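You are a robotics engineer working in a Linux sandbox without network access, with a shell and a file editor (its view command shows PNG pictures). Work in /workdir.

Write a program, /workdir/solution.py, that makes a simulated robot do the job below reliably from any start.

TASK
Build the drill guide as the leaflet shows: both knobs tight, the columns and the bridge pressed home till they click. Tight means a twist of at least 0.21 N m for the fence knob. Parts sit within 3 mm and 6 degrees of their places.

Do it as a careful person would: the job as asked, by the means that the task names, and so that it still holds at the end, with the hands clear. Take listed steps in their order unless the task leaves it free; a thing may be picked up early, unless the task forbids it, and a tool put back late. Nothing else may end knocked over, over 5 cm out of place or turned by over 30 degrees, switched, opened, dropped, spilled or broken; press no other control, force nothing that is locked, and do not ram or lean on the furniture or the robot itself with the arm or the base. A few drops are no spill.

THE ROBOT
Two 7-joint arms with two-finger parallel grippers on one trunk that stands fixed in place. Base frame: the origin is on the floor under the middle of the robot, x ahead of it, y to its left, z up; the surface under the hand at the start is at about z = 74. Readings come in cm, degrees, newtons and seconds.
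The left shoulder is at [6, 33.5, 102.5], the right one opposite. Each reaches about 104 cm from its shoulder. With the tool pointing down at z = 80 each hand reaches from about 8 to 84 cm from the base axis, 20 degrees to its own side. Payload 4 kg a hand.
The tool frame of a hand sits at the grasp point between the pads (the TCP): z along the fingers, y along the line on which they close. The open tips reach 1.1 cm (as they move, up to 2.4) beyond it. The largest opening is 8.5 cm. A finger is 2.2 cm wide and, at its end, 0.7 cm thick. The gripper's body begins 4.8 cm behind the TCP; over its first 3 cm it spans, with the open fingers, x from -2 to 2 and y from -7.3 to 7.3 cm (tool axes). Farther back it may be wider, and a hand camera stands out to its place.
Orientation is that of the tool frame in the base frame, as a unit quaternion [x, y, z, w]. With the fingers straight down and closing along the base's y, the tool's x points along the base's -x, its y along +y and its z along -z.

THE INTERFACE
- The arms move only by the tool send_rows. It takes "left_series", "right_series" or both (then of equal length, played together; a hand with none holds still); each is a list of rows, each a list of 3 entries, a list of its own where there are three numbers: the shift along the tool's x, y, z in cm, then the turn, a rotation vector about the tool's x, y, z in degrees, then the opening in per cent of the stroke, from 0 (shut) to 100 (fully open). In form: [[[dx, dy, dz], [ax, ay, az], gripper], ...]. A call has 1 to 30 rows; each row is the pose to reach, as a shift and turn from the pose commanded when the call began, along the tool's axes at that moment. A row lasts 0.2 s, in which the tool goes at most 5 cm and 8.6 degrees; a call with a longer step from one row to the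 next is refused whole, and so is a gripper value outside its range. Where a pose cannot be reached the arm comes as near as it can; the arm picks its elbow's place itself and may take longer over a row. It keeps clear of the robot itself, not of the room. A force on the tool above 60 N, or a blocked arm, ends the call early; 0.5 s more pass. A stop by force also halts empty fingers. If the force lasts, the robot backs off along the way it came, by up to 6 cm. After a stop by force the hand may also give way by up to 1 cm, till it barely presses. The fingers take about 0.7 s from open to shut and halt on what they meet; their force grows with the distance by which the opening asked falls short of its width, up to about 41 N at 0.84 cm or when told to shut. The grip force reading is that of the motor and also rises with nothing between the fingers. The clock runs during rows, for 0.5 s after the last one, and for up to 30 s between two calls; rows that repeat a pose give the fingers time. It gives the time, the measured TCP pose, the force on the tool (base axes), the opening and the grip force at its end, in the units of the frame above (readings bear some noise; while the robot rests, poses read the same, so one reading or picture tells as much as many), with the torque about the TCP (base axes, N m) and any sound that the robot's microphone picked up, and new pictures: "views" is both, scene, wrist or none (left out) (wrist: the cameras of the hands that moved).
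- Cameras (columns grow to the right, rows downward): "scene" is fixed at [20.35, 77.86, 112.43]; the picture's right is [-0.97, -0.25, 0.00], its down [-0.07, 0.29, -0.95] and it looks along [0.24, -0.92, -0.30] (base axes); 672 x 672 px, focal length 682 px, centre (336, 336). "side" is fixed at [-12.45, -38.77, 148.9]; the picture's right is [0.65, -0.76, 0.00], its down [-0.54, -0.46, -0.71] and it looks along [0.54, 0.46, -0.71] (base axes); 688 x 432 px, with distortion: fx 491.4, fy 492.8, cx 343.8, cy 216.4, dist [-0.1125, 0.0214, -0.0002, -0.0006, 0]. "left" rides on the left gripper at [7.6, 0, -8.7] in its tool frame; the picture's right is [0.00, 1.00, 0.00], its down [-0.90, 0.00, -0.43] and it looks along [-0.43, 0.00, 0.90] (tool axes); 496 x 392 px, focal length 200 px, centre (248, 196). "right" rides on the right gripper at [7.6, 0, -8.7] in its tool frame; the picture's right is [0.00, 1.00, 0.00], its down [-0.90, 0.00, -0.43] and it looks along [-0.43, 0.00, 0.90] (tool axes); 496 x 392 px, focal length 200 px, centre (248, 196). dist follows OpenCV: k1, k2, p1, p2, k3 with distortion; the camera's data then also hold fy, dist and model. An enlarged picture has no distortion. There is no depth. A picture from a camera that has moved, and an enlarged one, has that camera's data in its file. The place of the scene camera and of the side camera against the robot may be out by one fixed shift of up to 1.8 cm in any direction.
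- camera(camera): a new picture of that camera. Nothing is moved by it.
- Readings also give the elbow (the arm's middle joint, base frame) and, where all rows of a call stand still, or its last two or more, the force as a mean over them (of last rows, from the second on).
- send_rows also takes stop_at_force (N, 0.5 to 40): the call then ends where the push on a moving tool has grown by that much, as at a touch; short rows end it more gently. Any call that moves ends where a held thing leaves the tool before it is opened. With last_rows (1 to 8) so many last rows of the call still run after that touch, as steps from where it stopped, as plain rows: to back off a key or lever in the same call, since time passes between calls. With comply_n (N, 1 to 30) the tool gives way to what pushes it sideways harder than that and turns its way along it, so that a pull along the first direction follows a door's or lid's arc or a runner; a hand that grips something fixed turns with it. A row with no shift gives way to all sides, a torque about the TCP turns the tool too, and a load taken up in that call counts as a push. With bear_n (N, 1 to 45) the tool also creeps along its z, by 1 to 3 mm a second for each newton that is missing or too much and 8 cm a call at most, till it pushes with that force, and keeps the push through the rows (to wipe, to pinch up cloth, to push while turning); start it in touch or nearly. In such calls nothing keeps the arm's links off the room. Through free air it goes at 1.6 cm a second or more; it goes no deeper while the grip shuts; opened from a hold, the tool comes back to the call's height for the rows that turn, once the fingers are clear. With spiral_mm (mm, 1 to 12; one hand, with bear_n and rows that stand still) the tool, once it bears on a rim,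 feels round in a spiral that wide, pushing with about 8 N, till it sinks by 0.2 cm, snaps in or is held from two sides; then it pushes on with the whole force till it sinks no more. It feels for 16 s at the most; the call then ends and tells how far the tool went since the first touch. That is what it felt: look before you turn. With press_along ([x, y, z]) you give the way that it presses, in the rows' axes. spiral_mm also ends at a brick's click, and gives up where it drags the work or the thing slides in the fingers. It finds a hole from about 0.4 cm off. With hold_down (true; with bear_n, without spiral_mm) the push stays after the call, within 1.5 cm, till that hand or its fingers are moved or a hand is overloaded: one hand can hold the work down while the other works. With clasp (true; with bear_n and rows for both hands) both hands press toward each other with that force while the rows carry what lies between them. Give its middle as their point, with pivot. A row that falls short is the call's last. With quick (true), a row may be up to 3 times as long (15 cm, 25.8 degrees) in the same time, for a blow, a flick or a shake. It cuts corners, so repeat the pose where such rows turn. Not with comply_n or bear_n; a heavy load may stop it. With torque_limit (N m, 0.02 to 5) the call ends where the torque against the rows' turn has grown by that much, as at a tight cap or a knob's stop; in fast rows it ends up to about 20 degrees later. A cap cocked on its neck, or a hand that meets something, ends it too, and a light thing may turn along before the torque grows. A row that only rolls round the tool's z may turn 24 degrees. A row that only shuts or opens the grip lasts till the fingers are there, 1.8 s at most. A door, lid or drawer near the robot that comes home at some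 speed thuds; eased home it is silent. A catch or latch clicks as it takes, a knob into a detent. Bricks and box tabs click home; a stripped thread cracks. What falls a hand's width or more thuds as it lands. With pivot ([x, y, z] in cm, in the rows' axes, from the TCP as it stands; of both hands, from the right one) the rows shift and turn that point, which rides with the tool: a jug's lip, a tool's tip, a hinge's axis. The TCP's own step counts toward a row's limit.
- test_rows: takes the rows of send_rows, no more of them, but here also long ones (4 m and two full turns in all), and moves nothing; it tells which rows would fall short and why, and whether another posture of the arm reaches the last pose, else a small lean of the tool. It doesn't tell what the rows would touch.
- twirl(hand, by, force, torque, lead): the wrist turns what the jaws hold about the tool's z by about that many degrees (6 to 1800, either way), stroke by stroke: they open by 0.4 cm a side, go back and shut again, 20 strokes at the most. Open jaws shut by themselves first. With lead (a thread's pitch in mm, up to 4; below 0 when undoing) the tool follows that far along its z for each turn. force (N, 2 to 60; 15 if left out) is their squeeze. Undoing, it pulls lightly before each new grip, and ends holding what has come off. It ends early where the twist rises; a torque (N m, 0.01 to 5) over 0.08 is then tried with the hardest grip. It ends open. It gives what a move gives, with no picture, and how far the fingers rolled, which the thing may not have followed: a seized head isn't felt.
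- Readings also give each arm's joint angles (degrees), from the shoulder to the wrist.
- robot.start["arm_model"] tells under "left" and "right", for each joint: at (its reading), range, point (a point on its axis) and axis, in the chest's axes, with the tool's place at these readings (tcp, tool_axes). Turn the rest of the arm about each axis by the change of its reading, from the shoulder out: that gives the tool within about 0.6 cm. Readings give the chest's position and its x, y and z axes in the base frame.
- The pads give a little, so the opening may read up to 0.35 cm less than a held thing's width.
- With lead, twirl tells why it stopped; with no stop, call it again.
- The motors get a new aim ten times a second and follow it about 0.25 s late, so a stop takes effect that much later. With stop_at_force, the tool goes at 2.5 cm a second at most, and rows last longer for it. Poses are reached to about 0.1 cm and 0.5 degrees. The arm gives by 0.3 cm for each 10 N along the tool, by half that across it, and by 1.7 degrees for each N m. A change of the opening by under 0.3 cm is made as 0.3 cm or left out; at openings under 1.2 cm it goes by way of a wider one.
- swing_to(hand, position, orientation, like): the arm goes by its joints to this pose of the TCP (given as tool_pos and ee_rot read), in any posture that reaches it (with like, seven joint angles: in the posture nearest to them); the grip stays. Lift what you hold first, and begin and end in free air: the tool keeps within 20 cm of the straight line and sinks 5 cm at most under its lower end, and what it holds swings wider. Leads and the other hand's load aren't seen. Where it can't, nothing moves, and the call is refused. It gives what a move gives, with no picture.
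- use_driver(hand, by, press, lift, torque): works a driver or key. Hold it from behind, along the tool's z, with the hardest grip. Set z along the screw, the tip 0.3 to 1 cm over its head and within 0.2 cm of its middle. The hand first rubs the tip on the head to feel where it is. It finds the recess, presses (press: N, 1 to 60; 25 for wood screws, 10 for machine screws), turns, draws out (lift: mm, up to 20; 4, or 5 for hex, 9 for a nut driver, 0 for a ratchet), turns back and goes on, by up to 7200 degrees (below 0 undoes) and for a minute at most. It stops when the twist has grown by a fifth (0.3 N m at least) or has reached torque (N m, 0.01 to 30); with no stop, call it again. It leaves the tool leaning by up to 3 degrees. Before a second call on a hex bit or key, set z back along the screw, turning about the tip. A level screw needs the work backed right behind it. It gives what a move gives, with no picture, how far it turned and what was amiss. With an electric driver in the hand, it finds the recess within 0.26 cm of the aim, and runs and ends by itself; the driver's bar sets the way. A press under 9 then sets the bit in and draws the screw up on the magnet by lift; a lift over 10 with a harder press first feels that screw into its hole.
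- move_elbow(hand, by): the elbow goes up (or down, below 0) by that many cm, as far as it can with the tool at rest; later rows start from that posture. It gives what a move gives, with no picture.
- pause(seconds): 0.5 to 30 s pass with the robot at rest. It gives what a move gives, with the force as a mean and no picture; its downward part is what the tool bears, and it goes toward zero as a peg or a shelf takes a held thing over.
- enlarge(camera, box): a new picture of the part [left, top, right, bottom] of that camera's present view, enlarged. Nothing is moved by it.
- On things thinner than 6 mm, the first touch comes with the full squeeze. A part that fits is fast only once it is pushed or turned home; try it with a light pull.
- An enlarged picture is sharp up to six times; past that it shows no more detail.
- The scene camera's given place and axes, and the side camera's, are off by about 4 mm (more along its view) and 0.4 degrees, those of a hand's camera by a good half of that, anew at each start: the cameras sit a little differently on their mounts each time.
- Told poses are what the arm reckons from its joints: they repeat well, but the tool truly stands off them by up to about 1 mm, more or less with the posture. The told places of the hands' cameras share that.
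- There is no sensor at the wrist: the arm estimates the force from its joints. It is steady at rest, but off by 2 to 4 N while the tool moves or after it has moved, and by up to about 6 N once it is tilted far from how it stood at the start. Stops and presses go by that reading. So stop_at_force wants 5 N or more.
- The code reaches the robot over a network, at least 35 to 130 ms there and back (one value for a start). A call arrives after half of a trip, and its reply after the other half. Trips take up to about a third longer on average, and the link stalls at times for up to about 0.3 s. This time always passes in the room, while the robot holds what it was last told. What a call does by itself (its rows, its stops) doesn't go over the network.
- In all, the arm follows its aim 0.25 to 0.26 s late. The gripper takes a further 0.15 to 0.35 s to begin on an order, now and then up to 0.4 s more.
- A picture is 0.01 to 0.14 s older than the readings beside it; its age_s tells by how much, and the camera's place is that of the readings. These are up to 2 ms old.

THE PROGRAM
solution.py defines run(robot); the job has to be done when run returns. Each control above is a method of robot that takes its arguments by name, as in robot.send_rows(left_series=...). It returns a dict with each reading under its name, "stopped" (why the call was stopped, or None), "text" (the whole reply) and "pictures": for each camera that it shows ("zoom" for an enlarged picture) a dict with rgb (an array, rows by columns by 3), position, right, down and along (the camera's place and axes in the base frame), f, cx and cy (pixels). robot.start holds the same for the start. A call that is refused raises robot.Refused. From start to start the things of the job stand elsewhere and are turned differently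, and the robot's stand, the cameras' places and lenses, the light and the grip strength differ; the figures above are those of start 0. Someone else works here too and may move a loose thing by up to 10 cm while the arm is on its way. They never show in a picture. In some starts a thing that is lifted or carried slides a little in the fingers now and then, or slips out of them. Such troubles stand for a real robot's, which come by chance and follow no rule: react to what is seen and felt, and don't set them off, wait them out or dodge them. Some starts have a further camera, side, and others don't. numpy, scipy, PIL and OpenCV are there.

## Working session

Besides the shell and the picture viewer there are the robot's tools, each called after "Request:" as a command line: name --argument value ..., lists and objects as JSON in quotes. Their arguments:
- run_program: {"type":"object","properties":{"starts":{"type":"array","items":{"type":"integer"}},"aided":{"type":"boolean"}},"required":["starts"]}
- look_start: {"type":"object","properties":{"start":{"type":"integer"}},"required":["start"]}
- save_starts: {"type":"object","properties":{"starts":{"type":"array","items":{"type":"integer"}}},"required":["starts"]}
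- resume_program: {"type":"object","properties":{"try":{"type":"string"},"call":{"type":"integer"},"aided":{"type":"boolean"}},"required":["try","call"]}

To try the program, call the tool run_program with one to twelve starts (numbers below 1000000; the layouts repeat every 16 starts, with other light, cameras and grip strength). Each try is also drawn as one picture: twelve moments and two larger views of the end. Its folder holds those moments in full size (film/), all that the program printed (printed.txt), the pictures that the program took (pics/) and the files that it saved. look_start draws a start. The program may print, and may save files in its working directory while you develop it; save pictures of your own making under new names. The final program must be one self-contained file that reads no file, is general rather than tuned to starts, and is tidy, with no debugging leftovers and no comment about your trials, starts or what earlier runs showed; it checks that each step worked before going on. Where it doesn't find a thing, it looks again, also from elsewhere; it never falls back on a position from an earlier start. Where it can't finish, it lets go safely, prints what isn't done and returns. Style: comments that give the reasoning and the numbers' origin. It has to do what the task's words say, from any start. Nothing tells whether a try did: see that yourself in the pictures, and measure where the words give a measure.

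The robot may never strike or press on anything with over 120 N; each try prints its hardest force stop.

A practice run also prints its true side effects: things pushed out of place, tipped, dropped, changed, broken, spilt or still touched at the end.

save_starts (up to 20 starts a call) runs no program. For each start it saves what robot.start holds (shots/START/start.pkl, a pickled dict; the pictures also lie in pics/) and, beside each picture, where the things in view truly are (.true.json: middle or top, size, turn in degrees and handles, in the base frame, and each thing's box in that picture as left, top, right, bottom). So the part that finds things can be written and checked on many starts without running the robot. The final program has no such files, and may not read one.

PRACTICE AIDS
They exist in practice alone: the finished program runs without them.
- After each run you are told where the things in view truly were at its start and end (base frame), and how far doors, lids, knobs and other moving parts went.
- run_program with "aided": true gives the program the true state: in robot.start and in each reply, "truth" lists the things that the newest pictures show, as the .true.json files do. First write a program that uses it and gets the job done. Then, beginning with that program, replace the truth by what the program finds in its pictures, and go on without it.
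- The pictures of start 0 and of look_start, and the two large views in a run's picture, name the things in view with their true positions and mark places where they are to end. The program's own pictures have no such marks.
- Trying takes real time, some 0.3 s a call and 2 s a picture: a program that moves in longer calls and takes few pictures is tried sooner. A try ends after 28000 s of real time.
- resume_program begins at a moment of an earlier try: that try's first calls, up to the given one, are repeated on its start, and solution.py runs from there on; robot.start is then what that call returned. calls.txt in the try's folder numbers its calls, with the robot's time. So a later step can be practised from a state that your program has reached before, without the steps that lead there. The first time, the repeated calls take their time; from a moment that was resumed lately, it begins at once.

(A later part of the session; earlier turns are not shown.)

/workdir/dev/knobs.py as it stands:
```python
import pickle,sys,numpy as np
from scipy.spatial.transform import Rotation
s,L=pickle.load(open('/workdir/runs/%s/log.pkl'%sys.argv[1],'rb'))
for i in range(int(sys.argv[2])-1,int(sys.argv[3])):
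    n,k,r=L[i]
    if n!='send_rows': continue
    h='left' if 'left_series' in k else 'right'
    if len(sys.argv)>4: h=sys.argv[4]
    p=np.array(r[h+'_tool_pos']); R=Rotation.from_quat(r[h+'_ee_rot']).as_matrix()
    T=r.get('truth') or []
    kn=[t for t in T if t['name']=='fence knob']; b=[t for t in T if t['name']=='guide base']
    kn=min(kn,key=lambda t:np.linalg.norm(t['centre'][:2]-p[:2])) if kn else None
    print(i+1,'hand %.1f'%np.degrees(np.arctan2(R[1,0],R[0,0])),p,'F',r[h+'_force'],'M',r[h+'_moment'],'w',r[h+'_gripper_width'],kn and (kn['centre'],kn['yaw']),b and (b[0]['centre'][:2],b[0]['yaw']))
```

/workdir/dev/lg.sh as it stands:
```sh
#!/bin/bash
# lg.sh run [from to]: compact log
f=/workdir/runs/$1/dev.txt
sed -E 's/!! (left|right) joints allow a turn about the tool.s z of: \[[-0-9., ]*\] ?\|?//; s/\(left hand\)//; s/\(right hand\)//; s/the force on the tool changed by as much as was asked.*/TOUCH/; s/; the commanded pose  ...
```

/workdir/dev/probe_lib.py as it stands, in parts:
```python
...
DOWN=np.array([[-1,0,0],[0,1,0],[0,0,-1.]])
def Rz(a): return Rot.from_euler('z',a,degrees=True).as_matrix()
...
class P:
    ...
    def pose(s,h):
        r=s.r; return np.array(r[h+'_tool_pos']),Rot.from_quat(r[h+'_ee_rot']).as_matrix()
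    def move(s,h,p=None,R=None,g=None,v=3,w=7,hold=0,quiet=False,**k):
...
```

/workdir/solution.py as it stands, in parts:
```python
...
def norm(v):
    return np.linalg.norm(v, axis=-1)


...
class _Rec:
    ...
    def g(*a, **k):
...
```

```bash
cd /workdir; ls runs/019_start29 runs/020_start29; cat runs/020_start29/printed.txt | cut -c1-200 | head -120
```

```text
runs/019_start29:
calls.txt
film
film.png
printed.txt
solution.py

runs/020_start29:
calls.txt
film
film.png
printed.txt
solution.py
305.7 l [-8, 19, -36, 96, 12, 68, 59] [44.02, 19.99, 100.0] F [-1.6, -1.0, -1.6] M [0.17, -0.27, -0.03] w 0.0 28.0 err [ 0.02 -0.01  0.  ] [-0.  -0.2  0.2]
307.6 l [-12, 37, -42, 103, 1, 37, 67] [47.91, 8.38, 88.97] F [0.3, -0.8, -1.3] M [-0.06, -0.02, 0.1] w 0.0 28.2 err [ 0.01 -0.03  0.09] [-0.2  0.   0. ]
309.3 l [-4, 47, -36, 105, 5, 24, 65] [47.9, 5.44, 79.91] F [-0.8, -1.5, -1.8] M [-0.04, -0.34, 0.18] w 0.0 28.3 err [0.   0.03 0.03] [-0.2  0.   0. ]
311.6 l [-4, 48, -35, 105, 5, 23, 65] [47.93, 5.38, 79.19] F [1.0, -2.0, -2.1] M [0.31, 0.09, 0.07] w 0.0 25.0 err [ 0.03 -0.03  1.31] [-0.2  0.   0. ] stopped in row 8 (left hand): the force on the t
314.2 l [-4, 48, -35, 106, 5, 22, 65] [47.96, 5.41, 78.94] F [-5.5, 0.8, 27.5] M [0.63, 0.06, 0.22] w 0.0 24.6 err [ 0.03  0.03 -0.25] [ 0.  -0.4 -0.1]
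idle hand -174.8 Mz 0.28 F [-0.3, 0.7, -0.3] w 3.64 rel 39.0 base [52.4, -3.1] -90.0 LF 27.3
idle hand -176.7 Mz 0.13 F [-1.3, 0.7, -0.7] w 3.64 rel 39.0 base [52.4, -3.1] -90.0 LF 27.3
idle hand -175.0 Mz 0.18 F [-1.7, -0.8, -0.5] w 3.64 rel 39.0 base [52.4, -3.1] -90.0 LF 27.3
idle hand -175.0 Mz 0.18 F [-1.5, -0.5, -0.7] w 3.64 rel 39.0 base [52.4, -3.1] -90.0 LF 27.5
grip hand -175.0 Mz 0.1 F [-1.5, -3.5, -0.1] w 2.88 rel 39.0 base [52.4, -3.1] -90.0 LF 27.4
8 hand 177.2 Mz 0.18 F [-1.8, -3.2, 0.1] w 2.88 rel 31.0 base [52.4, -3.1] -90.0 LF 27.4
16 hand 169.4 Mz 0.27 F [-1.4, -2.7, -1.0] w 2.88 rel 24.0 base [52.4, -3.1] -90.0 LF 27.2
24 hand 161.5 Mz 0.31 F [-0.1, -1.8, -0.7] w 2.88 rel 16.0 base [52.4, -3.1] -90.0 LF 27.6
32 hand 153.4 Mz 0.35 F [-1.0, -4.7, -1.0] w 2.88 rel 8.0 base [52.4, -3.1] -90.0 LF 27.1
40 hand 145.9 Mz 0.46 F [-0.9, -3.4, 0.6] w 2.88 rel 1.0 base [52.4, -3.1] -90.0 LF 27.8
48 hand 137.7 Mz 0.25 F [-2.2, -1.4, -0.1] w 2.88 rel 1.0 base [52.4, -3.1] -90.0 LF 27.0
56 hand 129.4 Mz 0.17 F [0.8, 0.7, 0.4] w 2.81 rel 1.0 base [52.4, -3.1] -90.0 LF 27.7
64 hand 121.8 Mz 0.41 F [0.3, -1.2, 0.7] w 2.76 rel -4.0 base [52.4, -3.1] -90.0 LF 26.8
72 hand 114.2 Mz 0.72 F [-1.7, 0.6, 1.4] w 2.76 rel -10.0 base [52.4, -3.1] -90.0 LF 27.4
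80 hand 106.4 Mz 0.76 F [-6.0, -2.6, 1.7] w 2.81 rel -16.0 base [52.3, -3.2] -91.0 LF 26.7
88 hand 98.8 Mz 0.92 F [-8.5, -2.3, 0.9] w 2.81 rel -19.0 base [52.4, -3.5] -96.0 LF 25.2
96 hand 91.9 Mz 1.52 F [-15.3, -3.2, 2.5] w 2.81 rel -23.0 base [52.1, -3.7] -98.0 LF 25.3
104 hand 85.8 Mz 2.2 F [-23.3, -3.8, 3.1] w 2.81 rel -26.0 base [51.8, -3.8] -101.0 LF 24.8
112 hand 78.7 Mz 2.66 F [-27.5, -0.4, 1.8] w 2.83 rel -27.0 base [51.8, -3.8] -106.0 LF 27.1
120 hand 71.8 Mz 3.01 F [-31.0, 0.3, 1.4] w 2.88 rel -28.0 base [51.6, -4.1] -109.0 LF 27.0
128 hand 64.5 Mz 3.5 F [-37.0, 2.6, 3.3] w 2.92 rel -28.0 base [51.5, -4.6] -115.0 LF 30.9
open hand 64.1 Mz 3.01 F [-32.2, 7.0, -1.3] w 3.67 rel -28.0 base [51.6, -4.6] -115.0 LF 29.3
idle hand -174.8 Mz 0.1 F [-1.2, 0.3, -1.0] w 3.67 rel -28.0 base [52.5, -3.9] -98.0 LF 28.7
grip hand -174.8 Mz 0.14 F [-1.4, -3.2, 1.2] w 2.88 rel -28.0 base [52.5, -3.9] -98.0 LF 28.7
8 hand 178.1 Mz 0.48 F [0.2, -3.9, -0.7] w 2.88 rel -32.0 base [52.5, -3.9] -98.0 LF 28.6
16 hand 169.7 Mz 0.36 F [-0.8, -5.7, -0.4] w 2.88 rel -33.0 base [52.5, -3.9] -98.0 LF 28.7
24 hand 161.6 Mz 0.3 F [0.1, -6.9, 0.7] w 2.83 rel -34.0 base [52.5, -3.9] -98.0 LF 29.0
32 hand 153.8 Mz 0.43 F [-0.6, -6.3, 0.0] w 2.76 rel -36.0 base [52.5, -3.9] -98.0 LF 29.0
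40 hand 146.0 Mz 0.45 F [-1.9, -8.4, 1.1] w 2.76 rel -44.0 base [52.5, -3.9] -98.0 LF 28.7
48 hand 138.2 Mz 0.64 F [-2.3, -8.6, 1.3] w 2.76 rel -51.0 base [52.5, -3.9] -98.0 LF 28.6
56 hand 130.2 Mz 0.5 F [-4.0, -8.0, 1.5] w 2.76 rel -58.0 base [52.5, -3.9] -98.0 LF 28.3
64 hand 122.1 Mz 0.44 F [-5.6, -10.2, 3.8] w 2.76 rel -66.0 base [52.5, -3.9] -98.0 LF 28.6
72 hand 114.2 Mz 0.55 F [-5.1, -10.1, 4.1] w 2.81 rel -71.0 base [52.5, -3.9] -98.0 LF 28.6
80 hand 106.3 Mz 0.52 F [-6.2, -7.0, 2.2] w 2.88 rel -72.0 base [52.5, -3.9] -98.0 LF 28.6
88 hand 98.4 Mz 0.65 F [-8.5, -5.9, 3.4] w 2.88 rel -73.0 base [52.5, -3.9] -98.0 LF 28.4
96 hand 91.6 Mz 1.32 F [-12.4, -4.9, 0.7] w 2.88 rel -73.0 base [52.4, -3.9] -99.0 LF 28.3
104 hand 85.5 Mz 1.95 F [-18.9, -4.9, 3.5] w 2.88 rel -73.0 base [52.1, -4.0] -101.0 LF 25.3
112 hand 78.7 Mz 2.53 F [-28.1, -6.0, -0.1] w 2.83 rel -73.0 base [51.7, -4.1] -104.0 LF 30.4
120 hand 71.7 Mz 3.01 F [-28.6, -0.8, 0.0] w 2.83 rel 287.0 base [51.7, -4.3] -110.0 LF 26.5
128 hand 64.9 Mz 3.26 F [-34.0, 4.4, 0.1] w 2.81 rel 287.0 base [51.5, -4.6] -115.0 LF 27.2
open hand 63.9 Mz 2.94 F [-31.8, 5.2, -2.7] w 3.67 rel 287.0 base [51.6, -4.8] -116.0 LF 27.4
idle hand -174.8 Mz 0.08 F [-2.0, 0.6, -0.7] w 3.67 rel -73.0 base [52.4, -3.9] -99.0 LF 28.7
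grip hand -174.8 Mz 0.2 F [-1.8, -2.0, -0.7] w 2.81 rel -73.0 base [52.4, -3.9] -99.0 LF 28.7
8 hand 178.4 Mz 0.62 F [-1.8, -4.8, 1.7] w 2.83 rel -75.0 base [52.4, -3.9] -100.0 LF 28.6
16 hand 169.8 Mz 0.43 F [-0.7, -5.3, 0.5] w 2.88 rel -77.0 base [52.3, -3.9] -100.0 LF 28.7
24 hand 162.1 Mz 0.56 F [-0.5, -8.7, 0.4] w 2.88 rel -77.0 base [52.3, -3.9] -100.0 LF 28.8
32 hand 153.3 Mz 0.32 F [-0.1, -8.2, 1.7] w 2.83 rel -78.0 base [52.3, -3.9] -100.0 LF 28.3
40 hand 145.9 Mz 0.52 F [-2.2, -11.5, 1.6] w 2.76 rel -78.0 base [52.2, -3.9] -100.0 LF 28.7
48 hand 138.0 Mz 0.61 F [-5.3, -14.5, 3.2] w 2.81 rel -80.0 base [52.2, -3.9] -100.0 LF 29.0
56 hand 130.2 Mz 0.85 F [-4.2, -12.9, 3.9] w 2.88 rel 279.0 base [52.2, -3.9] -100.0 LF 28.8
64 hand 121.9 Mz 0.48 F [-6.9, -17.5, 3.1] w 2.83 rel 278.0 base [52.2, -3.8] -100.0 LF 29.3
72 hand 114.1 Mz 0.55 F [-7.8, -18.8, 4.2] w 2.76 rel 277.0 base [52.2, -3.7] -100.0 LF 31.5
80 hand 106.4 Mz 0.71 F [-10.4, -21.7, 3.8] w 2.71 rel 276.0 base [52.2, -3.6] -100.0 LF 29.2
88 hand 98.0 Mz 0.7 F [-8.8, -18.4, 2.8] w 2.33 rel 275.0 base [52.4, -2.9] -98.0 LF 29.6
96 hand 91.9 Mz 1.47 F [-14.1, -22.9, 4.8] w 2.21 rel 276.0 base [52.3, -2.9] -99.0 LF 27.2
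104 hand 84.5 Mz 1.95 F [-23.0, -21.4, 3.7] w 0.0 rel 276.0 base [52.0, -2.7] -104.0 LF 26.9
112 hand 78.2 Mz 2.71 F [-27.1, -21.8, 4.7] w 0.0 rel 276.0 base [52.0, -2.7] -104.0 LF 27.0
120 hand 71.4 Mz 3.1 F [-33.7, -17.7, 3.5] w 0.0 rel 276.0 base [52.0, -2.7] -108.0 LF 26.0
128 hand 64.3 Mz 3.3 F [-37.8, -13.3, 1.8] w 0.0 rel 276.0 base [52.0, -2.8] -112.0 LF 27.5
open hand 63.9 Mz 3.31 F [-35.8, -15.3, 3.0] w 3.76 rel 276.0 base [51.2, -3.1] -120.0 LF 27.8
idle hand -174.7 Mz -0.01 F [-5.6, -0.2, 1.3] w 3.67 rel 277.0 base [50.8, -3.7] -107.0 LF 28.8
grip hand -174.7 Mz 0.09 F [-2.1, -0.3, 0.2] w 0.0 rel 277.0 base [50.2, -4.2] -108.0 LF 29.4
8 hand 177.1 Mz 0.03 F [-1.5, 0.3, -0.6] w 0.0 rel 277.0 base [50.2, -4.2] -108.0 LF 29.4
16 hand 169.1 Mz -0.02 F [-1.5, 0.0, -1.4] w 0.0 rel 277.0 base [50.2, -4.2] -108.0 LF 29.5
24 hand 160.9 Mz 0.21 F [-1.2, -0.5, 0.2] w 0.0 rel 277.0 base [50.2, -4.2] -108.0 LF 29.7
32 hand 153.1 Mz 0.1 F [-1.9, 0.5, 0.5] w 0.0 rel 277.0 base [50.2, -4.2] -108.0 LF 29.7
40 hand 145.1 Mz 0.12 F [-0.7, 0.5, -0.5] w 0.0 rel 277.0 base [50.2, -4.2] -108.0 LF 29.6
48 hand 137.2 Mz 0.18 F [-1.8, -0.1, 0.5] w 0.0 rel 277.0 base [50.2, -4.2] -108.0 LF 29.5
56 hand 129.1 Mz 0.17 F [-0.5, 0.7, 0.0] w 0.0 rel 277.0 base [50.2, -4.2] -108.0 LF 29.3
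64 hand 121.3 Mz 0.23 F [-1.2, 1.0, 0.5] w 0.0 rel 277.0 base [50.2, -4.2] -108.0 LF 29.1
72 hand 113.1 Mz 0.13 F [-1.2, 0.5, 0.1] w 0.0 rel 277.0 base [50.2, -4.2] -108.0 LF 29.4
80 hand 105.2 Mz 0.2 F [-2.2, -0.4, 0.2] w 0.0 rel 277.0 base [50.2, -4.2] -108.0 LF 29.0
88 hand 98.6 Mz 0.86 F [-10.2, -2.8, 0.7] w 0.0 rel 277.0 base [50.2, -4.2] -108.0 LF 27.2
96 hand 91.7 Mz 1.24 F [-13.4, -2.0, 0.7] w 0.0 rel 277.0 base [50.1, -4.3] -109.0 LF 25.3
104 hand 85.3 Mz 2.08 F [-19.2, -1.8, 0.4] w 0.0 rel 277.0 base [49.8, -4.3] -112.0 LF 25.9
112 hand 78.6 Mz 2.32 F [-25.9, 1.9, -0.6] w 0.0 rel 277.0 base [49.5, -4.3] -116.0 LF 24.3
120 hand 71.4 Mz 2.72 F [-28.4, 2.7, -2.0] w 0.0 rel 277.0 base [49.5, -4.4] -122.0 LF 27.1
128 hand 64.3 Mz 3.12 F [-32.2, 6.3, -3.4] w 0.0 rel 277.0 base [49.2, -4.6] -128.0 LF 24.9
open hand 63.9 Mz 3.03 F [-26.4, 3.4, -3.4] w 3.76 rel 277.0 base [48.9, -4.7] -135.0 LF 27.2
```

```bash
cd /workdir; python dev/knobs.py 021_start35 93 196 | sed -E 's/array\(//g; s/\)//g' | awk '{print}' | cut -c1-200 | awk 'NR<=14 || NR%3==0' | head -48; dev/lg.sh 021_start35 90 196 | grep -E "torque_limit|!!" | grep -v "'by'" | cut -c1-220
```

```text
93 hand 30.1 [43.48 -6.33 82.46] F [0.3, -0.2, 1.3] M [-0.24, -0.13, -0.05] w 2.75 ([43.3, -6.4, 80.6], 101.0 ([47.5, -3.0], -90.0
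94 hand 30.1 [43.51 -6.3  81.88] F [-0.6, 0.0, 3.0] M [-0.29, -0.11, 0.02] w 2.75 ([43.4, -6.4, 80.0], 101.0 ([47.5, -3.0], -90.0
95 hand 30.1 [43.51 -6.31 83.27] F [-0.4, 1.1, -1.1] M [-0.13, -0.07, -0.03] w 2.75 ([43.4, -6.4, 81.4], 101.0 ([47.5, -3.0], -90.0
98 hand 30.4 [43.39 -6.29 82.42] F [-1.3, 0.8, 2.5] M [-0.26, -0.4, -0.03] w 2.75 ([43.2, -6.4, 80.6], 101.0 ([47.5, -3.0], -90.0
99 hand 30.3 [43.4  -6.3  81.78] F [-1.4, 1.0, 2.9] M [-0.37, -0.3, 0.11] w 2.75 ([43.3, -6.4, 79.9], 101.0 ([47.5, -3.0], -90.0
100 hand 30.3 [43.45 -6.38 83.23] F [-0.3, -0.1, -0.4] M [-0.17, -0.02, 0.01] w 2.75 ([43.3, -6.5, 81.4], 101.0 ([47.5, -3.0], -90.0
103 hand 30.0 [43.4  -6.45 82.44] F [0.2, -0.2, 0.6] M [-0.22, -0.03, 0.14] w 2.75 ([43.3, -6.6, 80.6], 101.0 ([47.5, -3.0], -90.0
104 hand 30.0 [43.38 -6.44 81.43] F [1.0, 0.2, 1.2] M [-0.21, 0.05, 0.28] w 2.75 ([43.3, -6.5, 79.5], 101.0 ([47.5, -3.0], -90.0
105 hand 30.0 [43.37 -6.42 81.12] F [0.3, -0.2, 1.9] M [-0.33, -0.03, 0.04] w 2.75 ([43.2, -6.5, 79.2], 101.0 ([47.5, -3.0], -90.0
106 hand 30.0 [43.39 -6.41 81.08] F [0.2, 0.0, 2.1] M [-0.25, -0.11, 0.12] w 3.57 ([43.2, -6.5, 79.2], 101.0 ([47.5, -3.0], -90.0
107 hand 30.0 [43.77 -6.23 84.03] F [0.1, 1.0, 0.3] M [-0.32, -0.07, -0.08] w 3.57 ([43.2, -6.5, 79.2], 101.0 ([47.5, -3.0], -90.0
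108 hand 39.9 [41.63 -8.06 88.74] F [-0.4, 1.2, 0.5] M [-0.44, -0.12, 0.13] w 3.57 ([43.2, -6.5, 79.2], 101.0 ([47.5, -3.0], -90.0
110 hand -170.1 [43.37 -6.53 83.6 ] F [1.0, -1.3, 1.4] M [0.12, -0.01, 0.11] w 3.57 ([43.2, -6.5, 79.2], 101.0 ([47.5, -3.0], -90.0
111 hand -170.1 [43.39 -6.54 80.62] F [0.4, -0.6, 1.1] M [-0.11, -0.03, 0.05] w 3.57 ([43.2, -6.5, 79.2], 101.0 ([47.5, -3.0], -90.0
112 hand -170.1 [43.43 -6.56 80.67] F [0.3, -0.6, 1.1] M [-0.11, -0.04, 0.07] w 3.57 ([43.2, -6.5, 79.2], 101.0 ([47.5, -3.0], -90.0
115 hand -170.1 [43.44 -6.51 80.68] F [-1.3, -2.4, 9.4] M [-0.13, 0.03, -0.03] w 2.88 ([43.3, -6.6, 79.2], 101.0 ([47.5, -3.0], -90.0
 116 190.3 . r 12 {'torque_limit': 0.28} [-4.14 -3.5 5.37] F [-2.7, -0.2, 7.4] Mz -0.08 w 2.88 26.6 [71, 51, 61, 104, -54, 59, -57] 
 131 221.1 . r 12 {'torque_limit': 0.28} [-3.91 -3.74 5.43] F [-3.9, 1.2, 7.0] Mz 0.14 w 2.88 26.8 [75, 58, 71, 104, -61, 67, -52] 
 146 250.0 . r 12 {'torque_limit': 0.28} [-3.67 -3.96 5.45] F [-1.6, -0.8, 8.3] Mz 0.04 w 2.75 26.3 [70, 51, 61, 104, -54, 59, -56] 
 161 278.0 . r 12 {'torque_limit': 0.28} [-3.4 -4.17 5.47] F [-1.5, -0.2, 9.8] Mz 0.09 w 2.75 25.6 [74, 59, 73, 104, -62, 68, -50] 
 176 307.4 . r 12 {'torque_limit': 0.28} [-3.08 -4.46 5.4 ] F [-1.7, -1.0, 8.1] Mz 0.06 w 2.75 23.3 [72, 56, 69, 103, -59, 65, -51] 
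 191 336.5 . r 12 {'torque_limit': 0.28} [-2.84 -4.82 5.51] F [0.9, -0.4, 1.3] Mz 0.12 w 2.83 26.3 [23, 39, -13, 101, 13, 41, 101] stopped in row 3 : the torque grew by the amount asked; the commanded pose is now the meaTraceback (most recent call last):
  File "/workdir/dev/knobs.py", line 9, in <module>
    p=np.array(r[h+'_tool_pos']); R=Rotation.from_quat(r[h+'_ee_rot']).as_matrix()
               ~^^^^^^^^^^^^^^^
TypeError: string indices must be integers, not 'str'
```

```bash
cd /workdir; cat dev/probe_lib.py | head -60; sed -n '255,262p' runs/021_start41/calls.txt | cut -c1-150; dev/lg.sh 021_start41 253 263 | cut -c1-200; tail -30 runs/020_start29/solution.py
```

```text
import numpy as np, pickle
from scipy.spatial.transform import Rotation as Rot
DOWN=np.array([[-1,0,0],[0,1,0],[0,0,-1.]])
def Rz(a): return Rot.from_euler('z',a,degrees=True).as_matrix()
def Ry(a): return Rot.from_euler('y',a,degrees=True).as_matrix()
def tool(yaw=0,tilt=0): return Rz(yaw)@Ry(-tilt)@DOWN
class P:
    def __init__(s,robot):
        s.robot=robot; s.r=robot.start; s.g={'left':100,'right':100}; s.log=[]
        s.cmd={h:s.pose(h) for h in('left','right')}
        s.truth={}; s.note(robot.start)
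    def note(s,r):
        for t in r.get('truth') or []:
            s.truth.setdefault(t['name'],[])
            L=s.truth[t['name']]
            L[:]=[u for u in L if np.linalg.norm(np.array(u['centre'])-t['centre'])>1.0]+[t]
    def pose(s,h):
        r=s.r; return np.array(r[h+'_tool_pos']),Rot.from_quat(r[h+'_ee_rot']).as_matrix()
    def move(s,h,p=None,R=None,g=None,v=3,w=7,hold=0,quiet=False,**k):
        p0,R0=s.cmd[h]
        p=p0 if p is None else np.array(p,float); R=R0 if R is None else R
        if g is not None: s.g[h]=g
        d=R0.T@(p-p0); a=np.degrees(Rot.from_matrix(R0.T@R).as_rotvec())
        n=min(30-hold,int(max(np.linalg.norm(d)/v,np.linalg.norm(a)/w))+1)
        rows=[[list(d*i/n),list(a*i/n),s.g[h]] for i in range(1,n+1)]
        rows+=[rows[-1]]*hold
        s.r=s.robot.send_rows(**{h+'_series':rows},**k); s.note(s.r)
        q,Q=s.pose(h)
        s.cmd[h]=(p,R)
        if s.r['stopped'] or 'bear_n' in k or 'out of reach' in s.r['text']: s.cmd[h]=(q,Q)
        if not quiet: s.say(h,'err %s %s'%(np.round(q-p,2),np.round(np.degrees(Rot.from_matrix(Q@R.T).as_rotvec()),1)))
        return s.r
    def swing(s,h,p,R,**k):
        try:
            s.r=s.robot.swing_to(hand=h,position=[float(v) for v in p],orientation=[float(v) for v in Rot.from_matrix(R).as_quat()],**k)
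            s.cmd[h]=(np.array(p,float),R); q,Q=s.pose(h)
            s.say(h,'swing err %s %s'%(np.round(q-p,2),np.round(np.degrees(Rot.from_matrix(Q@R.T).as_rotvec()),1))); print('   ',s.r[h+'_joint angles']); return True
        except s.robot.Refused as e: print('REFUSED',e); return False
    def shot(s,h,tag=''):
        r=s.robot.camera(camera=h); s.note(r)
        s.log.append(dict(tag=tag,hand=h,pic=r['pictures'][h],poses={k:s.pose(k) for k in('left','right')},truth=r.get('truth'),w={k:s.r[k+'_gripper_width'] for k in('left','right')}))
    def say(s,h,x=''):
        r=s.r
        extra=[l for l in r['text'].split('\n') if not l.startswith(('left_','right_','clock','chest')) and 'joints allow' not in l]
        print('%.1f'%r['clock'],h[0],[int(a) for a in r[h+'_joint angles']],r[h+'_tool_pos'],'F',r[h+'_force'],'M',r[h+'_moment'],'w',r[h+'_gripper_width'],r[h+'_grip_force'],x,*extra)
    def proj(s,c,X):
        d=np.array(X)-c['position']; z=d@c['along']
        return c['cx']+c['f']*(d@c['right'])/z, c['cy']+c['f']*(d@c['down'])/z, z
    def cam(s,h):
        p,R=s.pose(h)
        return dict(position=p+R@[7.6,0,-8.7],right=R@[0,1,0],down=R@[-.902,0,-.4314],along=R@[-.4314,0,.902],f=200.2,cx=248,cy=196)
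    def zoom(s,h,X,size,tag=''):
        u,v,z=s.proj(s.cam(h),X); w=max(41.5,200*size/2/z); hh=w*392/496
        u=min(max(u,w),496-w); v=min(max(v,hh),392-hh)
        r=s.robot.enlarge(camera=h,box=[int(u-w),int(v-hh),int(u+w),int(v+hh)]); s.note(r)
        s.log.append(dict(tag=tag,hand=h,pic=r['pictures']['zoom'],poses={k:s.pose(k) for k in('left','right')},truth=r.get('truth'),w={k:s.r[k+'_gripper_width'] for k in('left','right')}))
        return r
    def look(s,h,X,dist,yaw,tilt,size=None,tag=''):
        R=tool(yaw,tilt); c=np.array(X)-R[:,2]*dist
        s.move(h,c+R@[-7.6,0,8.7],R,hold=1)
255 523.9 s send_rows
256 525.0 s send_rows
257 526.3 s send_rows
258 527.3 s send_rows
259 528.3 s send_rows
260 529.3 s send_rows
261 530.3 s send_rows
262 531.2 s send_rows
 253 502.2 . r 2 [-2.87 -3.52 5.67] F [-3.4, 0.3, 6.9] Mz 0.05 w 2.84 39.0 [13, 46, -29, 90, 28, 50, 130] 
 254 503.3 . r 12 {'torque_limit': 0.28} [-2.9 -3.46 5.53] F [-4.5, 2.2, 4.6] Mz -0.08 w 2.77 38.4 [63, 54, 58, 93, -51, 62, -65] 
 255 507.7 . r 1 [-2.9 -3.47 5.53] F [-2.5, 1.8, -0.9] Mz -0.09 w 3.67 0.1 [63, 54, 58, 93, -51, 62, -65] 
 256 509.5 . r 1 [-2.8 -3.53 5.67] F [-2.0, 2.1, -2.1] Mz -0.19 w 3.67 0.0 [63, 54, 58, 93, -51, 62, -65] 
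 256 510.4 steadying_pose [5.82 7.37 4.08] (array([-8.49, 8.49, 0. ]), np.float64(-160.00000000000003)) 
 257 510.4 . l 18 [5.92 7.34 5.02] F [-0.2, -0.3, 0.8] Mz 0.11 w 0.0 31.2 [30, 55, 16, 65, -26, 67, -28] 
 258 514.8 . l 14 {'saf': 6.0} [5.92 7.37 3.77] F [-0.5, -0.4, 2.2] Mz 0.06 w 0.0 31.2 [30, 56, 15, 65, -26, 66, -28] stopped in row 13 : TOUCH
 259 518.2 . l 10 {'bear_n': 20, 'hold_down': True, 'press_along': [0.18843198440409162, -0.08786727736897122, 0.9781476007338058]} [5.93 7.35 3.74] F [-6.5, 2.8, 19.1] Mz 0.07 w 0.0 31.3 [30, 56, 15,
 260 520.9 . r 1 [-2.88 -3.56 5.71] F [-2.0, 1.4, 0.2] Mz -0.03 w 3.67 0.0 [58, 49, 48, 93, -43, 57, -56] 
 261 521.8 . r 1 [-2.89 -3.53 5.69] F [-2.1, 1.7, -0.4] Mz 0.0 w 3.67 0.1 [53, 46, 37, 92, -34, 52, -48] 
 262 522.8 . r 1 [-2.82 -3.58 5.75] F [-2.1, 3.0, -0.3] Mz -0.06 w 3.67 0.0 [47, 44, 27, 92, -24, 49, -40] 
 263 523.9 . r 1 [-2.91 -3.6 5.7 ] F [-0.9, 2.5, -1.6] Mz -0.07 w 3.67 0.2 [40, 42, 16, 92, -14, 47, -33] 
 263 525.0 twists TW -0.04 [-0.03 0. -0.06 -0.07] rel -99.0 [53.7, -2.8] -86.0 
        u=min(max(u,w),496-w); v=min(max(v,hh),392-hh)
        r=s.robot.enlarge(camera=h,box=[int(u-w),int(v-hh),int(u+w),int(v+hh)]); s.note(r)
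        s.log.append(dict(tag=tag,hand=h,pic=r['pictures']['zoom'],poses={k:s.pose(k) for k in('left','right')},truth=r.get('truth'),w={k:s.r[k+'_gripper_width'] for k in('left','right')}))
        return r
    def look(s,h,X,dist,yaw,tilt,size=None,tag=''):
        R=tool(yaw,tilt); c=np.array(X)-R[:,2]*dist
        s.move(h,c+R@[-7.6,0,8.7],R,hold=1)
        if size: s.zoom(h,X,size,tag)
    def save(s,name='log.pkl'): pickle.dump(s.log,open(name,'wb'))

def run(robot):
    p=P(robot); p.g['right']=3.64/8.5*100
    def kn(tag):
        r=p.r; T=r.get('truth') or []; q,R=p.pose('right')
        k=min([t for t in T if t['name']=='fence knob'],key=lambda t:np.linalg.norm(t['centre'][:2]-q[:2])); b=[t for t in T if t['name']=='guide base'][0]
        ex=[l for l in r['text'].split('\n') if l.startswith(('heard','stopped'))]
        print(tag,'hand %.1f'%np.degrees(np.arctan2(R[1,0],R[0,0])),'Mz',r['right_moment'][2],'F',r['right_force'],'w',r['right_gripper_width'],'rel',k['yaw']-b['yaw'],'base',b['centre'][:2],b['yaw'],'LF',r['left_force'][2],*ex)
    R=Rot.from_euler('x',-25,degrees=True).as_matrix()@tool(90)
    tip=np.array([47.9,4.4,76.4]); at=tip-2.4*R[:,2]+[0,0,.3]
    p.move('left',[44,20,100],tool(90),g=0); p.move('left',at+[0,3,10],R); p.move('left',at+[0,0,1],hold=1)
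    p.move('left',at-[0,0,1],v=.15,stop_at_force=6)
    p.move('left',hold=9,bear_n=28,hold_down=True,press_along=[float(v) for v in R.T@[0,0,-1]])
    q,R0=p.cmd['right']; q=np.array([48.1,-6.5,80.6])
    for k in range(3): p.move('right',q,R0@Rz(k%2*2),quiet=True); kn('idle')
    for stroke in range(4):
        p.move('right',q,R0,quiet=True,hold=1); kn('idle')
        p.move('right',g=0,quiet=True); kn('grip')
        for a in range(8,130,8):
            p.move('right',q,R0@Rz(a),quiet=True,w=8.3); kn(a)
        p.move('right',g=43,quiet=True); kn('open')
```

```bash
cd /workdir; cat dev/probe_lib.py > solution.py; cat >> solution.py <<'E'

def run(robot):
    p=P(robot); p.g['right']=3.64/8.5*100
    def kn(tag,show=True):
        r=p.r; T=r.get('truth') or []; q,R=p.pose('right')
        k=min([t for t in T if t['name']=='fence knob'],key=lambda t:np.linalg.norm(t['centre'][:2]-q[:2])); b=[t for t in T if t['name']=='guide base'][0]
        ex=[l for l in r['text'].split('\n') if l.strip() and not l.startswith(('left_','right_','clock','chest')) and 'joints allow' not in l]
        if show or ex: print(r['clock'],tag,'hand %.1f'%np.degrees(np.arctan2(R[1,0],R[0,0])),q,'Mz',r['right_moment'][2],'F',r['right_force'],'w',r['right_gripper_width'],'rel',(k['yaw']-b['yaw'])%360,k['centre'][2],'base',b['centre'][:2],b['yaw'],'LF',r['left_force'][2],*ex)
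        return r['right_moment'][2],(k['yaw']-b['yaw'])%360,r['right_gripper_width']
    def tw(**k):
        p.r=robot.twirl(hand='right',**k); p.cmd['right']=p.pose('right'); kn('twirl %s'%k)
    q,R0=p.cmd['right']
    if robot.start['clock']<400:
        R=Rot.from_rotvec([-8.49,8.49,0],degrees=True).as_matrix()@Rz(-160)@DOWN
        at=np.array([52.49,-2.93,75.22])+[5.14,6.85,4.09]
        p.move('left',[52,22,100],Rz(150)@DOWN,g=0); p.move('left',at+[0,0,14],R); p.move('left',at+[0,0,1],hold=1)
        p.move('left',at-[0,0,1],v=.15,stop_at_force=6)
        p.move('left',hold=9,bear_n=20,hold_down=True,press_along=[float(v) for v in R.T@[0,0,-1]])
        kn('held')
        tw(by=90,lead=1,force=30,torque=0.3)
        tw(by=720,lead=1,force=30,torque=0.3)
        tw(by=1200,lead=1,force=30,torque=0.3)
        for t in (0.3,0.3,0.3,0.4,0.5,0.7,1.0,2.0): tw(by=360,lead=1,force=40,torque=t)
    else:
        for stroke in range(7):
            idle=[]
            for a in (40,30,20,10,5,0):
                p.move('right',q,R0@Rz(a),quiet=True,w=23); idle.append(kn('idle',False)[0])
            p.move('right',g=0,quiet=True); L=[kn('grip')]
            for a in np.arange(3,61,3):
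                p.move('right',q,R0@Rz(a),quiet=True,w=8.3); L.append(kn(a,False))
            L=np.array(L); print('  idle %.2f'%np.mean(idle)); print('  Mz ',*['%4d'%(100*v) for v in L[:,0]]); print('  rel',*['%4d'%v for v in L[:,1]]); print('  w  ',*['%4d'%round(100*v) for v in L[:,2]])
            p.move('right',g=43,quiet=True); kn('open')
        p.move('right',q,R0,quiet=True,w=8)
        for t in (0.3,0.5,0.7,1.0,2.0): tw(by=360,lead=1,force=60,torque=t)
E
sed -n '135,138p' runs/021_start41/calls.txt
```

```text
135 288.9 s send_rows
136 293.1 s send_rows
137 295.6 s send_rows
138 296.5 s send_rows
```

Request:
resume_program --try "021_start41" --call 137 --aided true

```text
start 41: the program ran to its end; ended at 590 s after 16 calls; force stops 0; side effects: dg base is still touched; picture: runs/022_start41/film.png
truly, at the start (base frame, cm): drill bush middle [35.8, 31.1, 75.1], turned -92.0 degrees; edge fence middle [37.6, -3.0, 76.5], turned -90.0 degrees; spring seat middle [45.2, 25.9, 75.7], turned -27.0 degrees; return spring middle [54.2, 19.0, 78.2], turned 11.0 degrees; spring seat middle [41.6, 16.2, 75.7], turned 118.0 degrees; return spring middle [50.0, 21.1, 78.2], turned -179.0 degrees; guide carriage middle [62.9, -23.9, 80.6], turned -5.0 degrees; depth stop middle [63.3, -16.6, 78.2], turned 82.0 degrees; stop ring middle [64.1, 10.5, 75.8], turned -135.0 degrees; fence knob middle [67.1, 6.5, 75.4], turned -80.0 degrees; guide column middle [61.5, 22.0, 83.5], turned 90.0 degrees; fence knob middle [34.9, -26.0, 76.2], turned -96.0 degrees; guide column middle [61.5, 15.5, 83.5], turned 90.0 degrees; top bridge middle [48.8, -23.0, 76.0], turned -90.0 degrees; blue work t-shirt middle [54.9, 40.7, 79.0], its own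 corners (two of the hem, then the upper outer ends) [[50.6, 30.8, 74.6], [52.4, 34.0, 74.5], [58.9, 31.0, 77.4], [57.4, 31.0, 74.8]], the middle of its top edge [57.0, 46.6, 82.2], 12% lying open; grey laundry tub middle [55.5, 41.0, 78.2], turned -90.0 degrees
truly, at the end (base frame, cm): drill bush middle [54.1, -1.6, 76.4], turned 167.0 degrees; edge fence middle [47.9, -0.5, 76.5], turned -100.0 degrees; spring seat middle [45.5, 25.8, 75.7], turned -27.0 degrees; return spring middle [54.4, 18.9, 78.2], turned 11.0 degrees; spring seat middle [41.8, 16.1, 75.7], turned 118.0 degrees; return spring middle [50.2, 21.0, 78.2], turned -179.0 degrees; guide carriage middle [63.1, -24.1, 80.6], turned -5.0 degrees; depth stop middle [63.5, -16.7, 78.2], turned 82.0 degrees; stop ring middle [64.3, 10.4, 75.8], turned -135.0 degrees; fence knob middle [47.7, -4.0, 78.6], turned 28.0 degrees; guide column middle [61.7, 21.9, 83.5], turned 90.0 degrees; fence knob middle [35.0, -26.1, 76.2], turned -96.0 degrees; guide column middle [61.7, 15.4, 83.5], turned 90.0 degrees; top bridge middle [48.9, -23.1, 76.0], turned -90.0 degrees; guide parts board middle [49.2, -3.1, 78.0], turned -90.0 degrees; guide base middle [52.6, -1.3, 77.1], turned -100.0 degrees
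rl {'by': 720, 'lead': 1, 'force': 30, 'torque': 0.3} hand -85.4 [48.35 -6.49 80.78] Mz 0.09 F [-0.8, 1.0, -1.1] w 4.25 rel 88.0 79.0 base [52.6, -3.0] -90.0 LF 19.0 fingers rolled: 720.0 strokes: 5
429.2 twirl {'by': 1200, 'lead': 1, 'force': 30, 'torque': 0.3} hand -175.4 [48.37 -6.51 80.65] Mz -0.03 F [-2.3, 2.6, -0.9] w 4.21 rel 355.0 78.8 base [52.7, -3.1] -90.0 LF 20.0 fingers rolled: 810.0 strokes: 6
462.4 twirl {'by': 360, 'lead': 1, 'force': 40, 'torque': 0.3} hand -175.3 [48.32 -6.52 80.61] Mz -0.04 F [-2.0, 0.7, -2.4] w 4.21 rel 354.0 78.7 base [52.7, -3.1] -90.0 LF 19.5 fingers rolled: 360.0 strokes: 3
500.4 twirl {'by': 360, 'lead': 1, 'force': 40, 'torque': 0.3} hand -17.0 [48.26 -6.47 80.54] Mz -0.12 F [-1.4, 1.8, -1.6] w 4.25 rel 146.0 78.6 base [52.7, -3.1] -91.0 LF 19.4 fingers rolled: 192.0 strokes: 4 stopped: the twist at the wrist rose to the torque asked for
513.0 twirl {'by': 360, 'lead': 1, 'force': 40, 'torque': 0.3} hand -17.6 [48.22 -6.45 80.56] Mz -0.02 F [-0.4, 1.3, -0.9] w 4.18 rel 145.0 78.6 base [52.7, -3.1] -91.0 LF 19.2 fingers rolled: 1.0 strokes: 2 stopped: the twist at the wrist rose to the torque asked for
525.5 twirl {'by': 360, 'lead': 1, 'force': 40, 'torque': 0.4} hand -23.7 [48.18 -6.41 80.6 ] Mz -0.02 F [-1.6, 2.3, -1.2] w 4.18 rel 138.0 78.6 base [52.7, -3.1] -91.0 LF 19.1 fingers rolled: 1.0 strokes: 2 stopped: the twist at the wrist rose to the torque asked for
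538.3 twirl {'by': 360, 'lead': 1, 'force': 40, 'torque': 0.5} hand -30.9 [48.14 -6.36 80.71] Mz -0.15 F [0.2, 2.7, -0.5] w 4.18 rel 132.0 78.6 base [52.7, -3.1] -91.0 LF 19.0 fingers rolled: 2.0 strokes: 2 stopped: the twist at the wrist rose to the torque asked for
569.9 twirl {'by': 360, 'lead': 1, 'force': 40, 'torque': 0.7} hand -12.5 [48.28 -6.07 80.8 ] Mz -0.13 F [-2.0, 2.8, -1.4] w 4.18 rel 128.0 78.6 base [52.3, -2.8] -94.0 LF 19.7 fingers rolled: 151.0 strokes: 4 stopped: the twist at the wrist rose to the torque asked for
587.2 twirl {'by': 360, 'lead': 1, 'force': 40, 'torque': 1.0} hand -118.8 [46.65 -6.31 81.13] Mz 0.03 F [-1.1, 1.8, -0.8] w 4.32 rel 128.0 78.6 base [52.6, -1.3] -100.0 LF 18.8 fingers rolled: 86.0 strokes: 3 stopped: it turns too hard, or the strokes slip, at about 0.27 N m
589.9 twirl {'by': 360, 'lead': 1, 'force': 40, 'torque': 2.0} hand -118.8 [46.7  -6.39 81.12] Mz -0.02 F [-1.6, 2.1, 0.0] w 0.0 rel 128.0 78.6 base [52.6, -1.3] -100.0 LF 18.8 fingers rolled: 0.0 strokes: 0 stopped: the jaws are shut, and hold nothing
```

Request:
resume_program --try "021_start41" --call 256 --aided true

```text
start 41: the program crashed; ended at 661 s after 169 calls; force stops 0; side effects: dg base is still touched; picture: runs/023_start41/film.png
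truly, at the start (base frame, cm): drill bush middle [35.8, 31.1, 75.1], turned -92.0 degrees; edge fence middle [37.6, -3.0, 76.5], turned -90.0 degrees; spring seat middle [45.2, 25.9, 75.7], turned -27.0 degrees; return spring middle [54.2, 19.0, 78.2], turned 11.0 degrees; spring seat middle [41.6, 16.2, 75.7], turned 118.0 degrees; return spring middle [50.0, 21.1, 78.2], turned -179.0 degrees; guide carriage middle [62.9, -23.9, 80.6], turned -5.0 degrees; depth stop middle [63.3, -16.6, 78.2], turned 82.0 degrees; stop ring middle [64.1, 10.5, 75.8], turned -135.0 degrees; fence knob middle [67.1, 6.5, 75.4], turned -80.0 degrees; guide column middle [61.5, 22.0, 83.5], turned 90.0 degrees; fence knob middle [34.9, -26.0, 76.2], turned -96.0 degrees; guide column middle [61.5, 15.5, 83.5], turned 90.0 degrees; top bridge middle [48.8, -23.0, 76.0], turned -90.0 degrees; blue work t-shirt middle [54.9, 40.7, 79.0], its own corners (two of the hem, then the upper outer ends) [[50.6, 30.8, 74.6], [52.4, 34.0, 74.5], [58.9, 31.0, 77.4], [57.4, 31.0, 74.8]], the middle of its top edge [57.0, 46.6, 82.2], 12% lying open; grey laundry tub middle [55.5, 41.0, 78.2], turned -90.0 degrees
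truly, at the end (base frame, cm): drill bush middle [54.5, -1.6, 76.4], turned 169.0 degrees; edge fence middle [48.3, -0.8, 76.5], turned -97.0 degrees; spring seat middle [45.3, 25.9, 75.7], turned -27.0 degrees; return spring middle [54.3, 19.0, 78.2], turned 11.0 degrees; spring seat middle [41.7, 16.2, 75.7], turned 118.0 degrees; return spring middle [50.1, 21.1, 78.2], turned -179.0 degrees; guide carriage middle [63.0, -24.0, 80.6], turned -5.0 degrees; depth stop middle [63.4, -16.6, 78.2], turned 82.0 degrees; stop ring middle [64.2, 10.5, 75.8], turned -135.0 degrees; fence knob middle [48.3, -4.4, 78.6], turned 29.0 degrees; guide column middle [61.6, 22.0, 83.5], turned 90.0 degrees; fence knob middle [35.0, -26.0, 76.2], turned -96.0 degrees; guide column middle [61.6, 15.5, 83.5], turned 90.0 degrees; top bridge middle [48.9, -23.0, 76.0], turned -90.0 degrees; guide parts board middle [49.1, -3.0, 78.0], turned -90.0 degrees; guide base middle [53.0, -1.4, 77.1], turned -97.0 degrees
 131  131  131  131  131
  w    288  284  284  281  277  277  281  284  284  288  288  288  288  288  284  284  281  277  277  281  284
616.5 open hand -73.6 [49.32 -6.51 80.82] Mz -0.07 F [-1.9, 1.8, -1.2] w 3.71 rel 130.0 78.6 base [53.5, -2.6] -90.0 LF 19.5
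622.3 grip hand -14.9 [49.7  -6.2  80.88] Mz -0.24 F [0.6, 4.7, -1.0] w 2.88 rel 130.0 78.6 base [53.5, -2.6] -90.0 LF 19.1
  idle -0.08
  Mz   -24   12    7    4   -9  -11   21   51   54   53   42   37   34   17   10   14   11    9   31   64   69
  rel  130  130  130  130  130  130  130  130  130  129  129  129  129  129  128  128  128  128  128  128  129
  w    288  288  288  284  281  281  277  281  281  284  288  288  288  288  288  288  284  281  277  277  281
639.0 open hand -73.7 [49.32 -6.65 80.87] Mz 0.08 F [-1.3, 2.2, -1.8] w 3.67 rel 129.0 78.6 base [53.5, -2.5] -91.0 LF 19.1
644.7 grip hand -14.7 [49.72 -6.15 80.91] Mz -0.33 F [0.8, 7.7, -0.9] w 2.88 rel 129.0 78.6 base [53.5, -2.5] -91.0 LF 19.1
660.2 60 hand -74.7 [49.57 -6.66 80.72] Mz -0.05 F [-1.5, 0.1, -0.5] w 0.0 rel 126.0 78.6 base [53.1, -1.4] -97.0 LF 19.5 stopped in row 1 (right hand): the held thing left the tool; the commanded pose is now the measured one
  idle -0.06
  Mz   -33   21   18   17    6  -15    5   38   39   52   52   41   36   28   -2   11    6   28   38   31   -5
  rel  129  129  129  128  128  128  128  128  128  128  127  127  126  127  127  127  127  127  126  127  126
  w    288  288  288  288  284  281  277  277  281  284  284  288  288  288  284  281  281  277  277  274    0
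661.4 open hand -74.7 [49.56 -6.64 80.76] Mz -0.04 F [0.4, 1.6, 0.4] w 3.67 rel 126.0 78.6 base [53.0, -1.4] -97.0 LF 19.6
Traceback (most recent call last):
  File "solution.py", line 90, in run
    p.move('right',q,R0@Rz(a),quiet=True,w=23); idle.append(kn('idle',False)[0])
    ~~~~~~^^^^^^^^^^^^^^^^^^^^^^^^^^^^^^^^^^^^
  File "solution.py", line 27, in move
    s.r=s.robot.send_rows(**{h+'_series':rows},**k); s.note(s.r)
        ~~~~~~~~~~~~~~~~~^^^^^^^^^^^^^^^^^^^^^^^^^^
Refused: row 1 steps farther than a row can; nothing moved
```

```bash
cd /workdir; cut -c1-200 runs/022_start41/printed.txt | head -8; echo; cut -c1-170 runs/023_start41/printed.txt | head -32
```

```text
297.9 l [21, 24, 12, 83, -5, 72, 21] [52.11, 21.97, 100.06] F [0.5, -0.7, 0.9] M [-0.14, 0.39, 0.07] w 0.0 31.4 err [ 0.11 -0.03  0.06] [-0.1  0.4  0.3]
300.1 l [30, 47, 16, 56, -23, 83, -34] [57.63, 3.9, 93.35] F [-0.2, 0.9, 1.2] M [-0.34, 0.04, 0.02] w 0.0 31.0 err [ 0.   -0.02  0.04] [0.1 0.3 0.1]
301.8 l [30, 55, 15, 66, -26, 67, -29] [57.65, 3.84, 80.34] F [0.6, -2.1, -0.2] M [-0.01, 0.26, 0.1] w 0.0 31.7 err [ 0.02 -0.08  0.03] [-0.2  0.2  0. ]
305.2 l [30, 56, 15, 66, -26, 65, -28] [57.62, 3.86, 79.01] F [0.4, -0.2, 1.3] M [-0.02, 0.19, 0.15] w 0.0 31.1 err [-0.01 -0.06  0.7 ] [-0.   0.3  0. ] stopped in row 13 (left hand): the force on the
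307.7 l [30, 56, 15, 66, -26, 65, -28] [57.64, 3.84, 78.97] F [-6.2, 3.6, 19.9] M [0.15, 0.26, 0.17] w 0.0 31.4 err [ 0.02 -0.02 -0.04] [-0.1 -0.1  0. ]
307.7 held hand -175.2 [48.34 -6.48 80.89] Mz 0.0 F [0.3, 0.3, -1.6] w 3.64 rel 179.0 79.2 base [52.5, -3.0] -90.0 LF 19.9
315.2 twirl {'by': 90, 'lead': 1, 'force': 30, 'torque': 0.3} hand 94.6 [48.29 -6.45 80.92] Mz 0.07 F [-1.4, 2.8, -0.2] w 4.25 rel 88.0 79.2 base [52.5, -3.0] -90.0 LF 19.6 fingers rolled: 90.0 stroke
366.2 twirl {'by': 720, 'lead': 1, 'force': 30, 'torque': 0.3} hand -85.4 [48.35 -6.49 80.78] Mz 0.09 F [-0.8, 1.0, -1.1] w 4.25 rel 88.0 79.0 base [52.6, -3.0] -90.0 LF 19.0 fingers rolled: 720.0 str

530.1 grip hand -14.9 [49.53 -6.5  80.91] Mz 0.05 F [-3.7, 1.4, -0.4] w 2.88 rel 262.0 78.7 base [53.7, -2.8] -86.0 LF 20.1
  idle -0.06
  Mz     5    5   -3   -3   -3   -5  -17   -6  -10   -2   -7    1   -6   -8  -13   -7   -7   -9   -6    1   -7
  rel  262  259  256  253  250  247  244  241  238  235  232  229  226  223  220  217  214  211  208  205  201
  w    288  288  288  288  288  288  288  288  288  288  288  288  288  288  288  288  288  288  288  288  288
546.2 open hand -74.9 [49.59 -6.51 80.86] Mz -0.08 F [-2.1, 1.1, -2.1] w 3.64 rel 201.0 78.6 base [53.7, -2.8] -86.0 LF 19.7
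552.1 grip hand -14.9 [49.55 -6.49 80.9 ] Mz -0.13 F [-1.4, -0.1, -0.6] w 2.88 rel 201.0 78.6 base [53.7, -2.8] -86.0 LF 19.7
  idle -0.02
  Mz   -13  -17   -5    9    4   -2    3   -3   12    9   -1   19    1   14   14   15   -5    3    8    9  -12
  rel  201  199  195  193  189  186  184  180  178  175  172  169  166  164  163  163  163  163  161  159  156
  w    288  288  288  288  288  288  288  288  288  288  288  288  288  288  288  284  281  281  277  277  277
570.7 open hand -75.0 [49.67 -6.56 80.91] Mz -0.12 F [-3.1, 2.7, -0.7] w 3.67 rel 156.0 78.6 base [53.7, -2.8] -87.0 LF 19.5
577.3 grip hand -14.9 [49.56 -6.47 80.89] Mz -0.01 F [-3.1, 2.9, -0.2] w 2.88 rel 156.0 78.6 base [53.7, -2.8] -87.0 LF 19.0
  idle -0.03
  Mz    -1   18   31   23   24   25   25    7   14   13   -7   18   35   34   41   53   41   60   47   50   39
  rel  156  154  151  149  148  148  148  148  147  147  147  147  146  145  142  140  137  135  134  134  134
  w    288  288  288  288  288  288  288  288  284  284  281  277  277  277  281  281  281  281  284  284  288
593.9 open hand -74.0 [49.51 -6.54 80.89] Mz -0.02 F [-1.2, 1.9, -0.7] w 3.64 rel 133.0 78.6 base [53.6, -2.7] -88.0 LF 18.6
599.7 grip hand -14.9 [49.64 -6.4  80.84] Mz 0.06 F [-0.7, 4.9, -0.4] w 2.88 rel 133.0 78.6 base [53.7, -2.7] -88.0 LF 20.6
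  idle -0.08
  Mz     6   21    8    0   28   51   70   52   45   43   40   30   31   23   16    3    2   26   26   31   52
  rel  133  133  133  133  133  133  132  132  132  132  132  131  131  131  131  131  131  131  131  131  131
  w    288  284  284  281  277  277  281  284  284  288  288  288  288  288  284  284  281  277  277  281  284
616.5 open hand -73.6 [49.32 -6.51 80.82] Mz -0.07 F [-1.9, 1.8, -1.2] w 3.71 rel 130.0 78.6 base [53.5, -2.6] -90.0 LF 19.5
622.3 grip hand -14.9 [49.7  -6.2  80.88] Mz -0.24 F [0.6, 4.7, -1.0] w 2.88 rel 130.0 78.6 base [53.5, -2.6] -90.0 LF 19.1
  idle -0.08
  Mz   -24   12    7    4   -9  -11   21   51   54   53   42   37   34   17   10   14   11    9   31   64   69
  rel  130  130  130  130  130  130  130  130  130  129  129  129  129  129  128  128  128  128  128  128  129
  w    288  288  288  284  281  281  277  281  281  284  288  288  288  288  288  288  284  281  277  277  281
639.0 open hand -73.7 [49.32 -6.65 80.87] Mz 0.08 F [-1.3, 2.2, -1.8] w 3.67 rel 129.0 78.6 base [53.5, -2.5] -91.0 LF 19.1
644.7 grip hand -14.7 [49.72 -6.15 80.91] Mz -0.33 F [0.8, 7.7, -0.9] w 2.88 rel 129.0 78.6 base [53.5, -2.5] -91.0 LF 19.1
660.2 60 hand -74.7 [49.57 -6.66 80.72] Mz -0.05 F [-1.5, 0.1, -0.5] w 0.0 rel 126.0 78.6 base [53.1, -1.4] -97.0 LF 19.5 stopped in row 1 (right hand): the held thing le
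```

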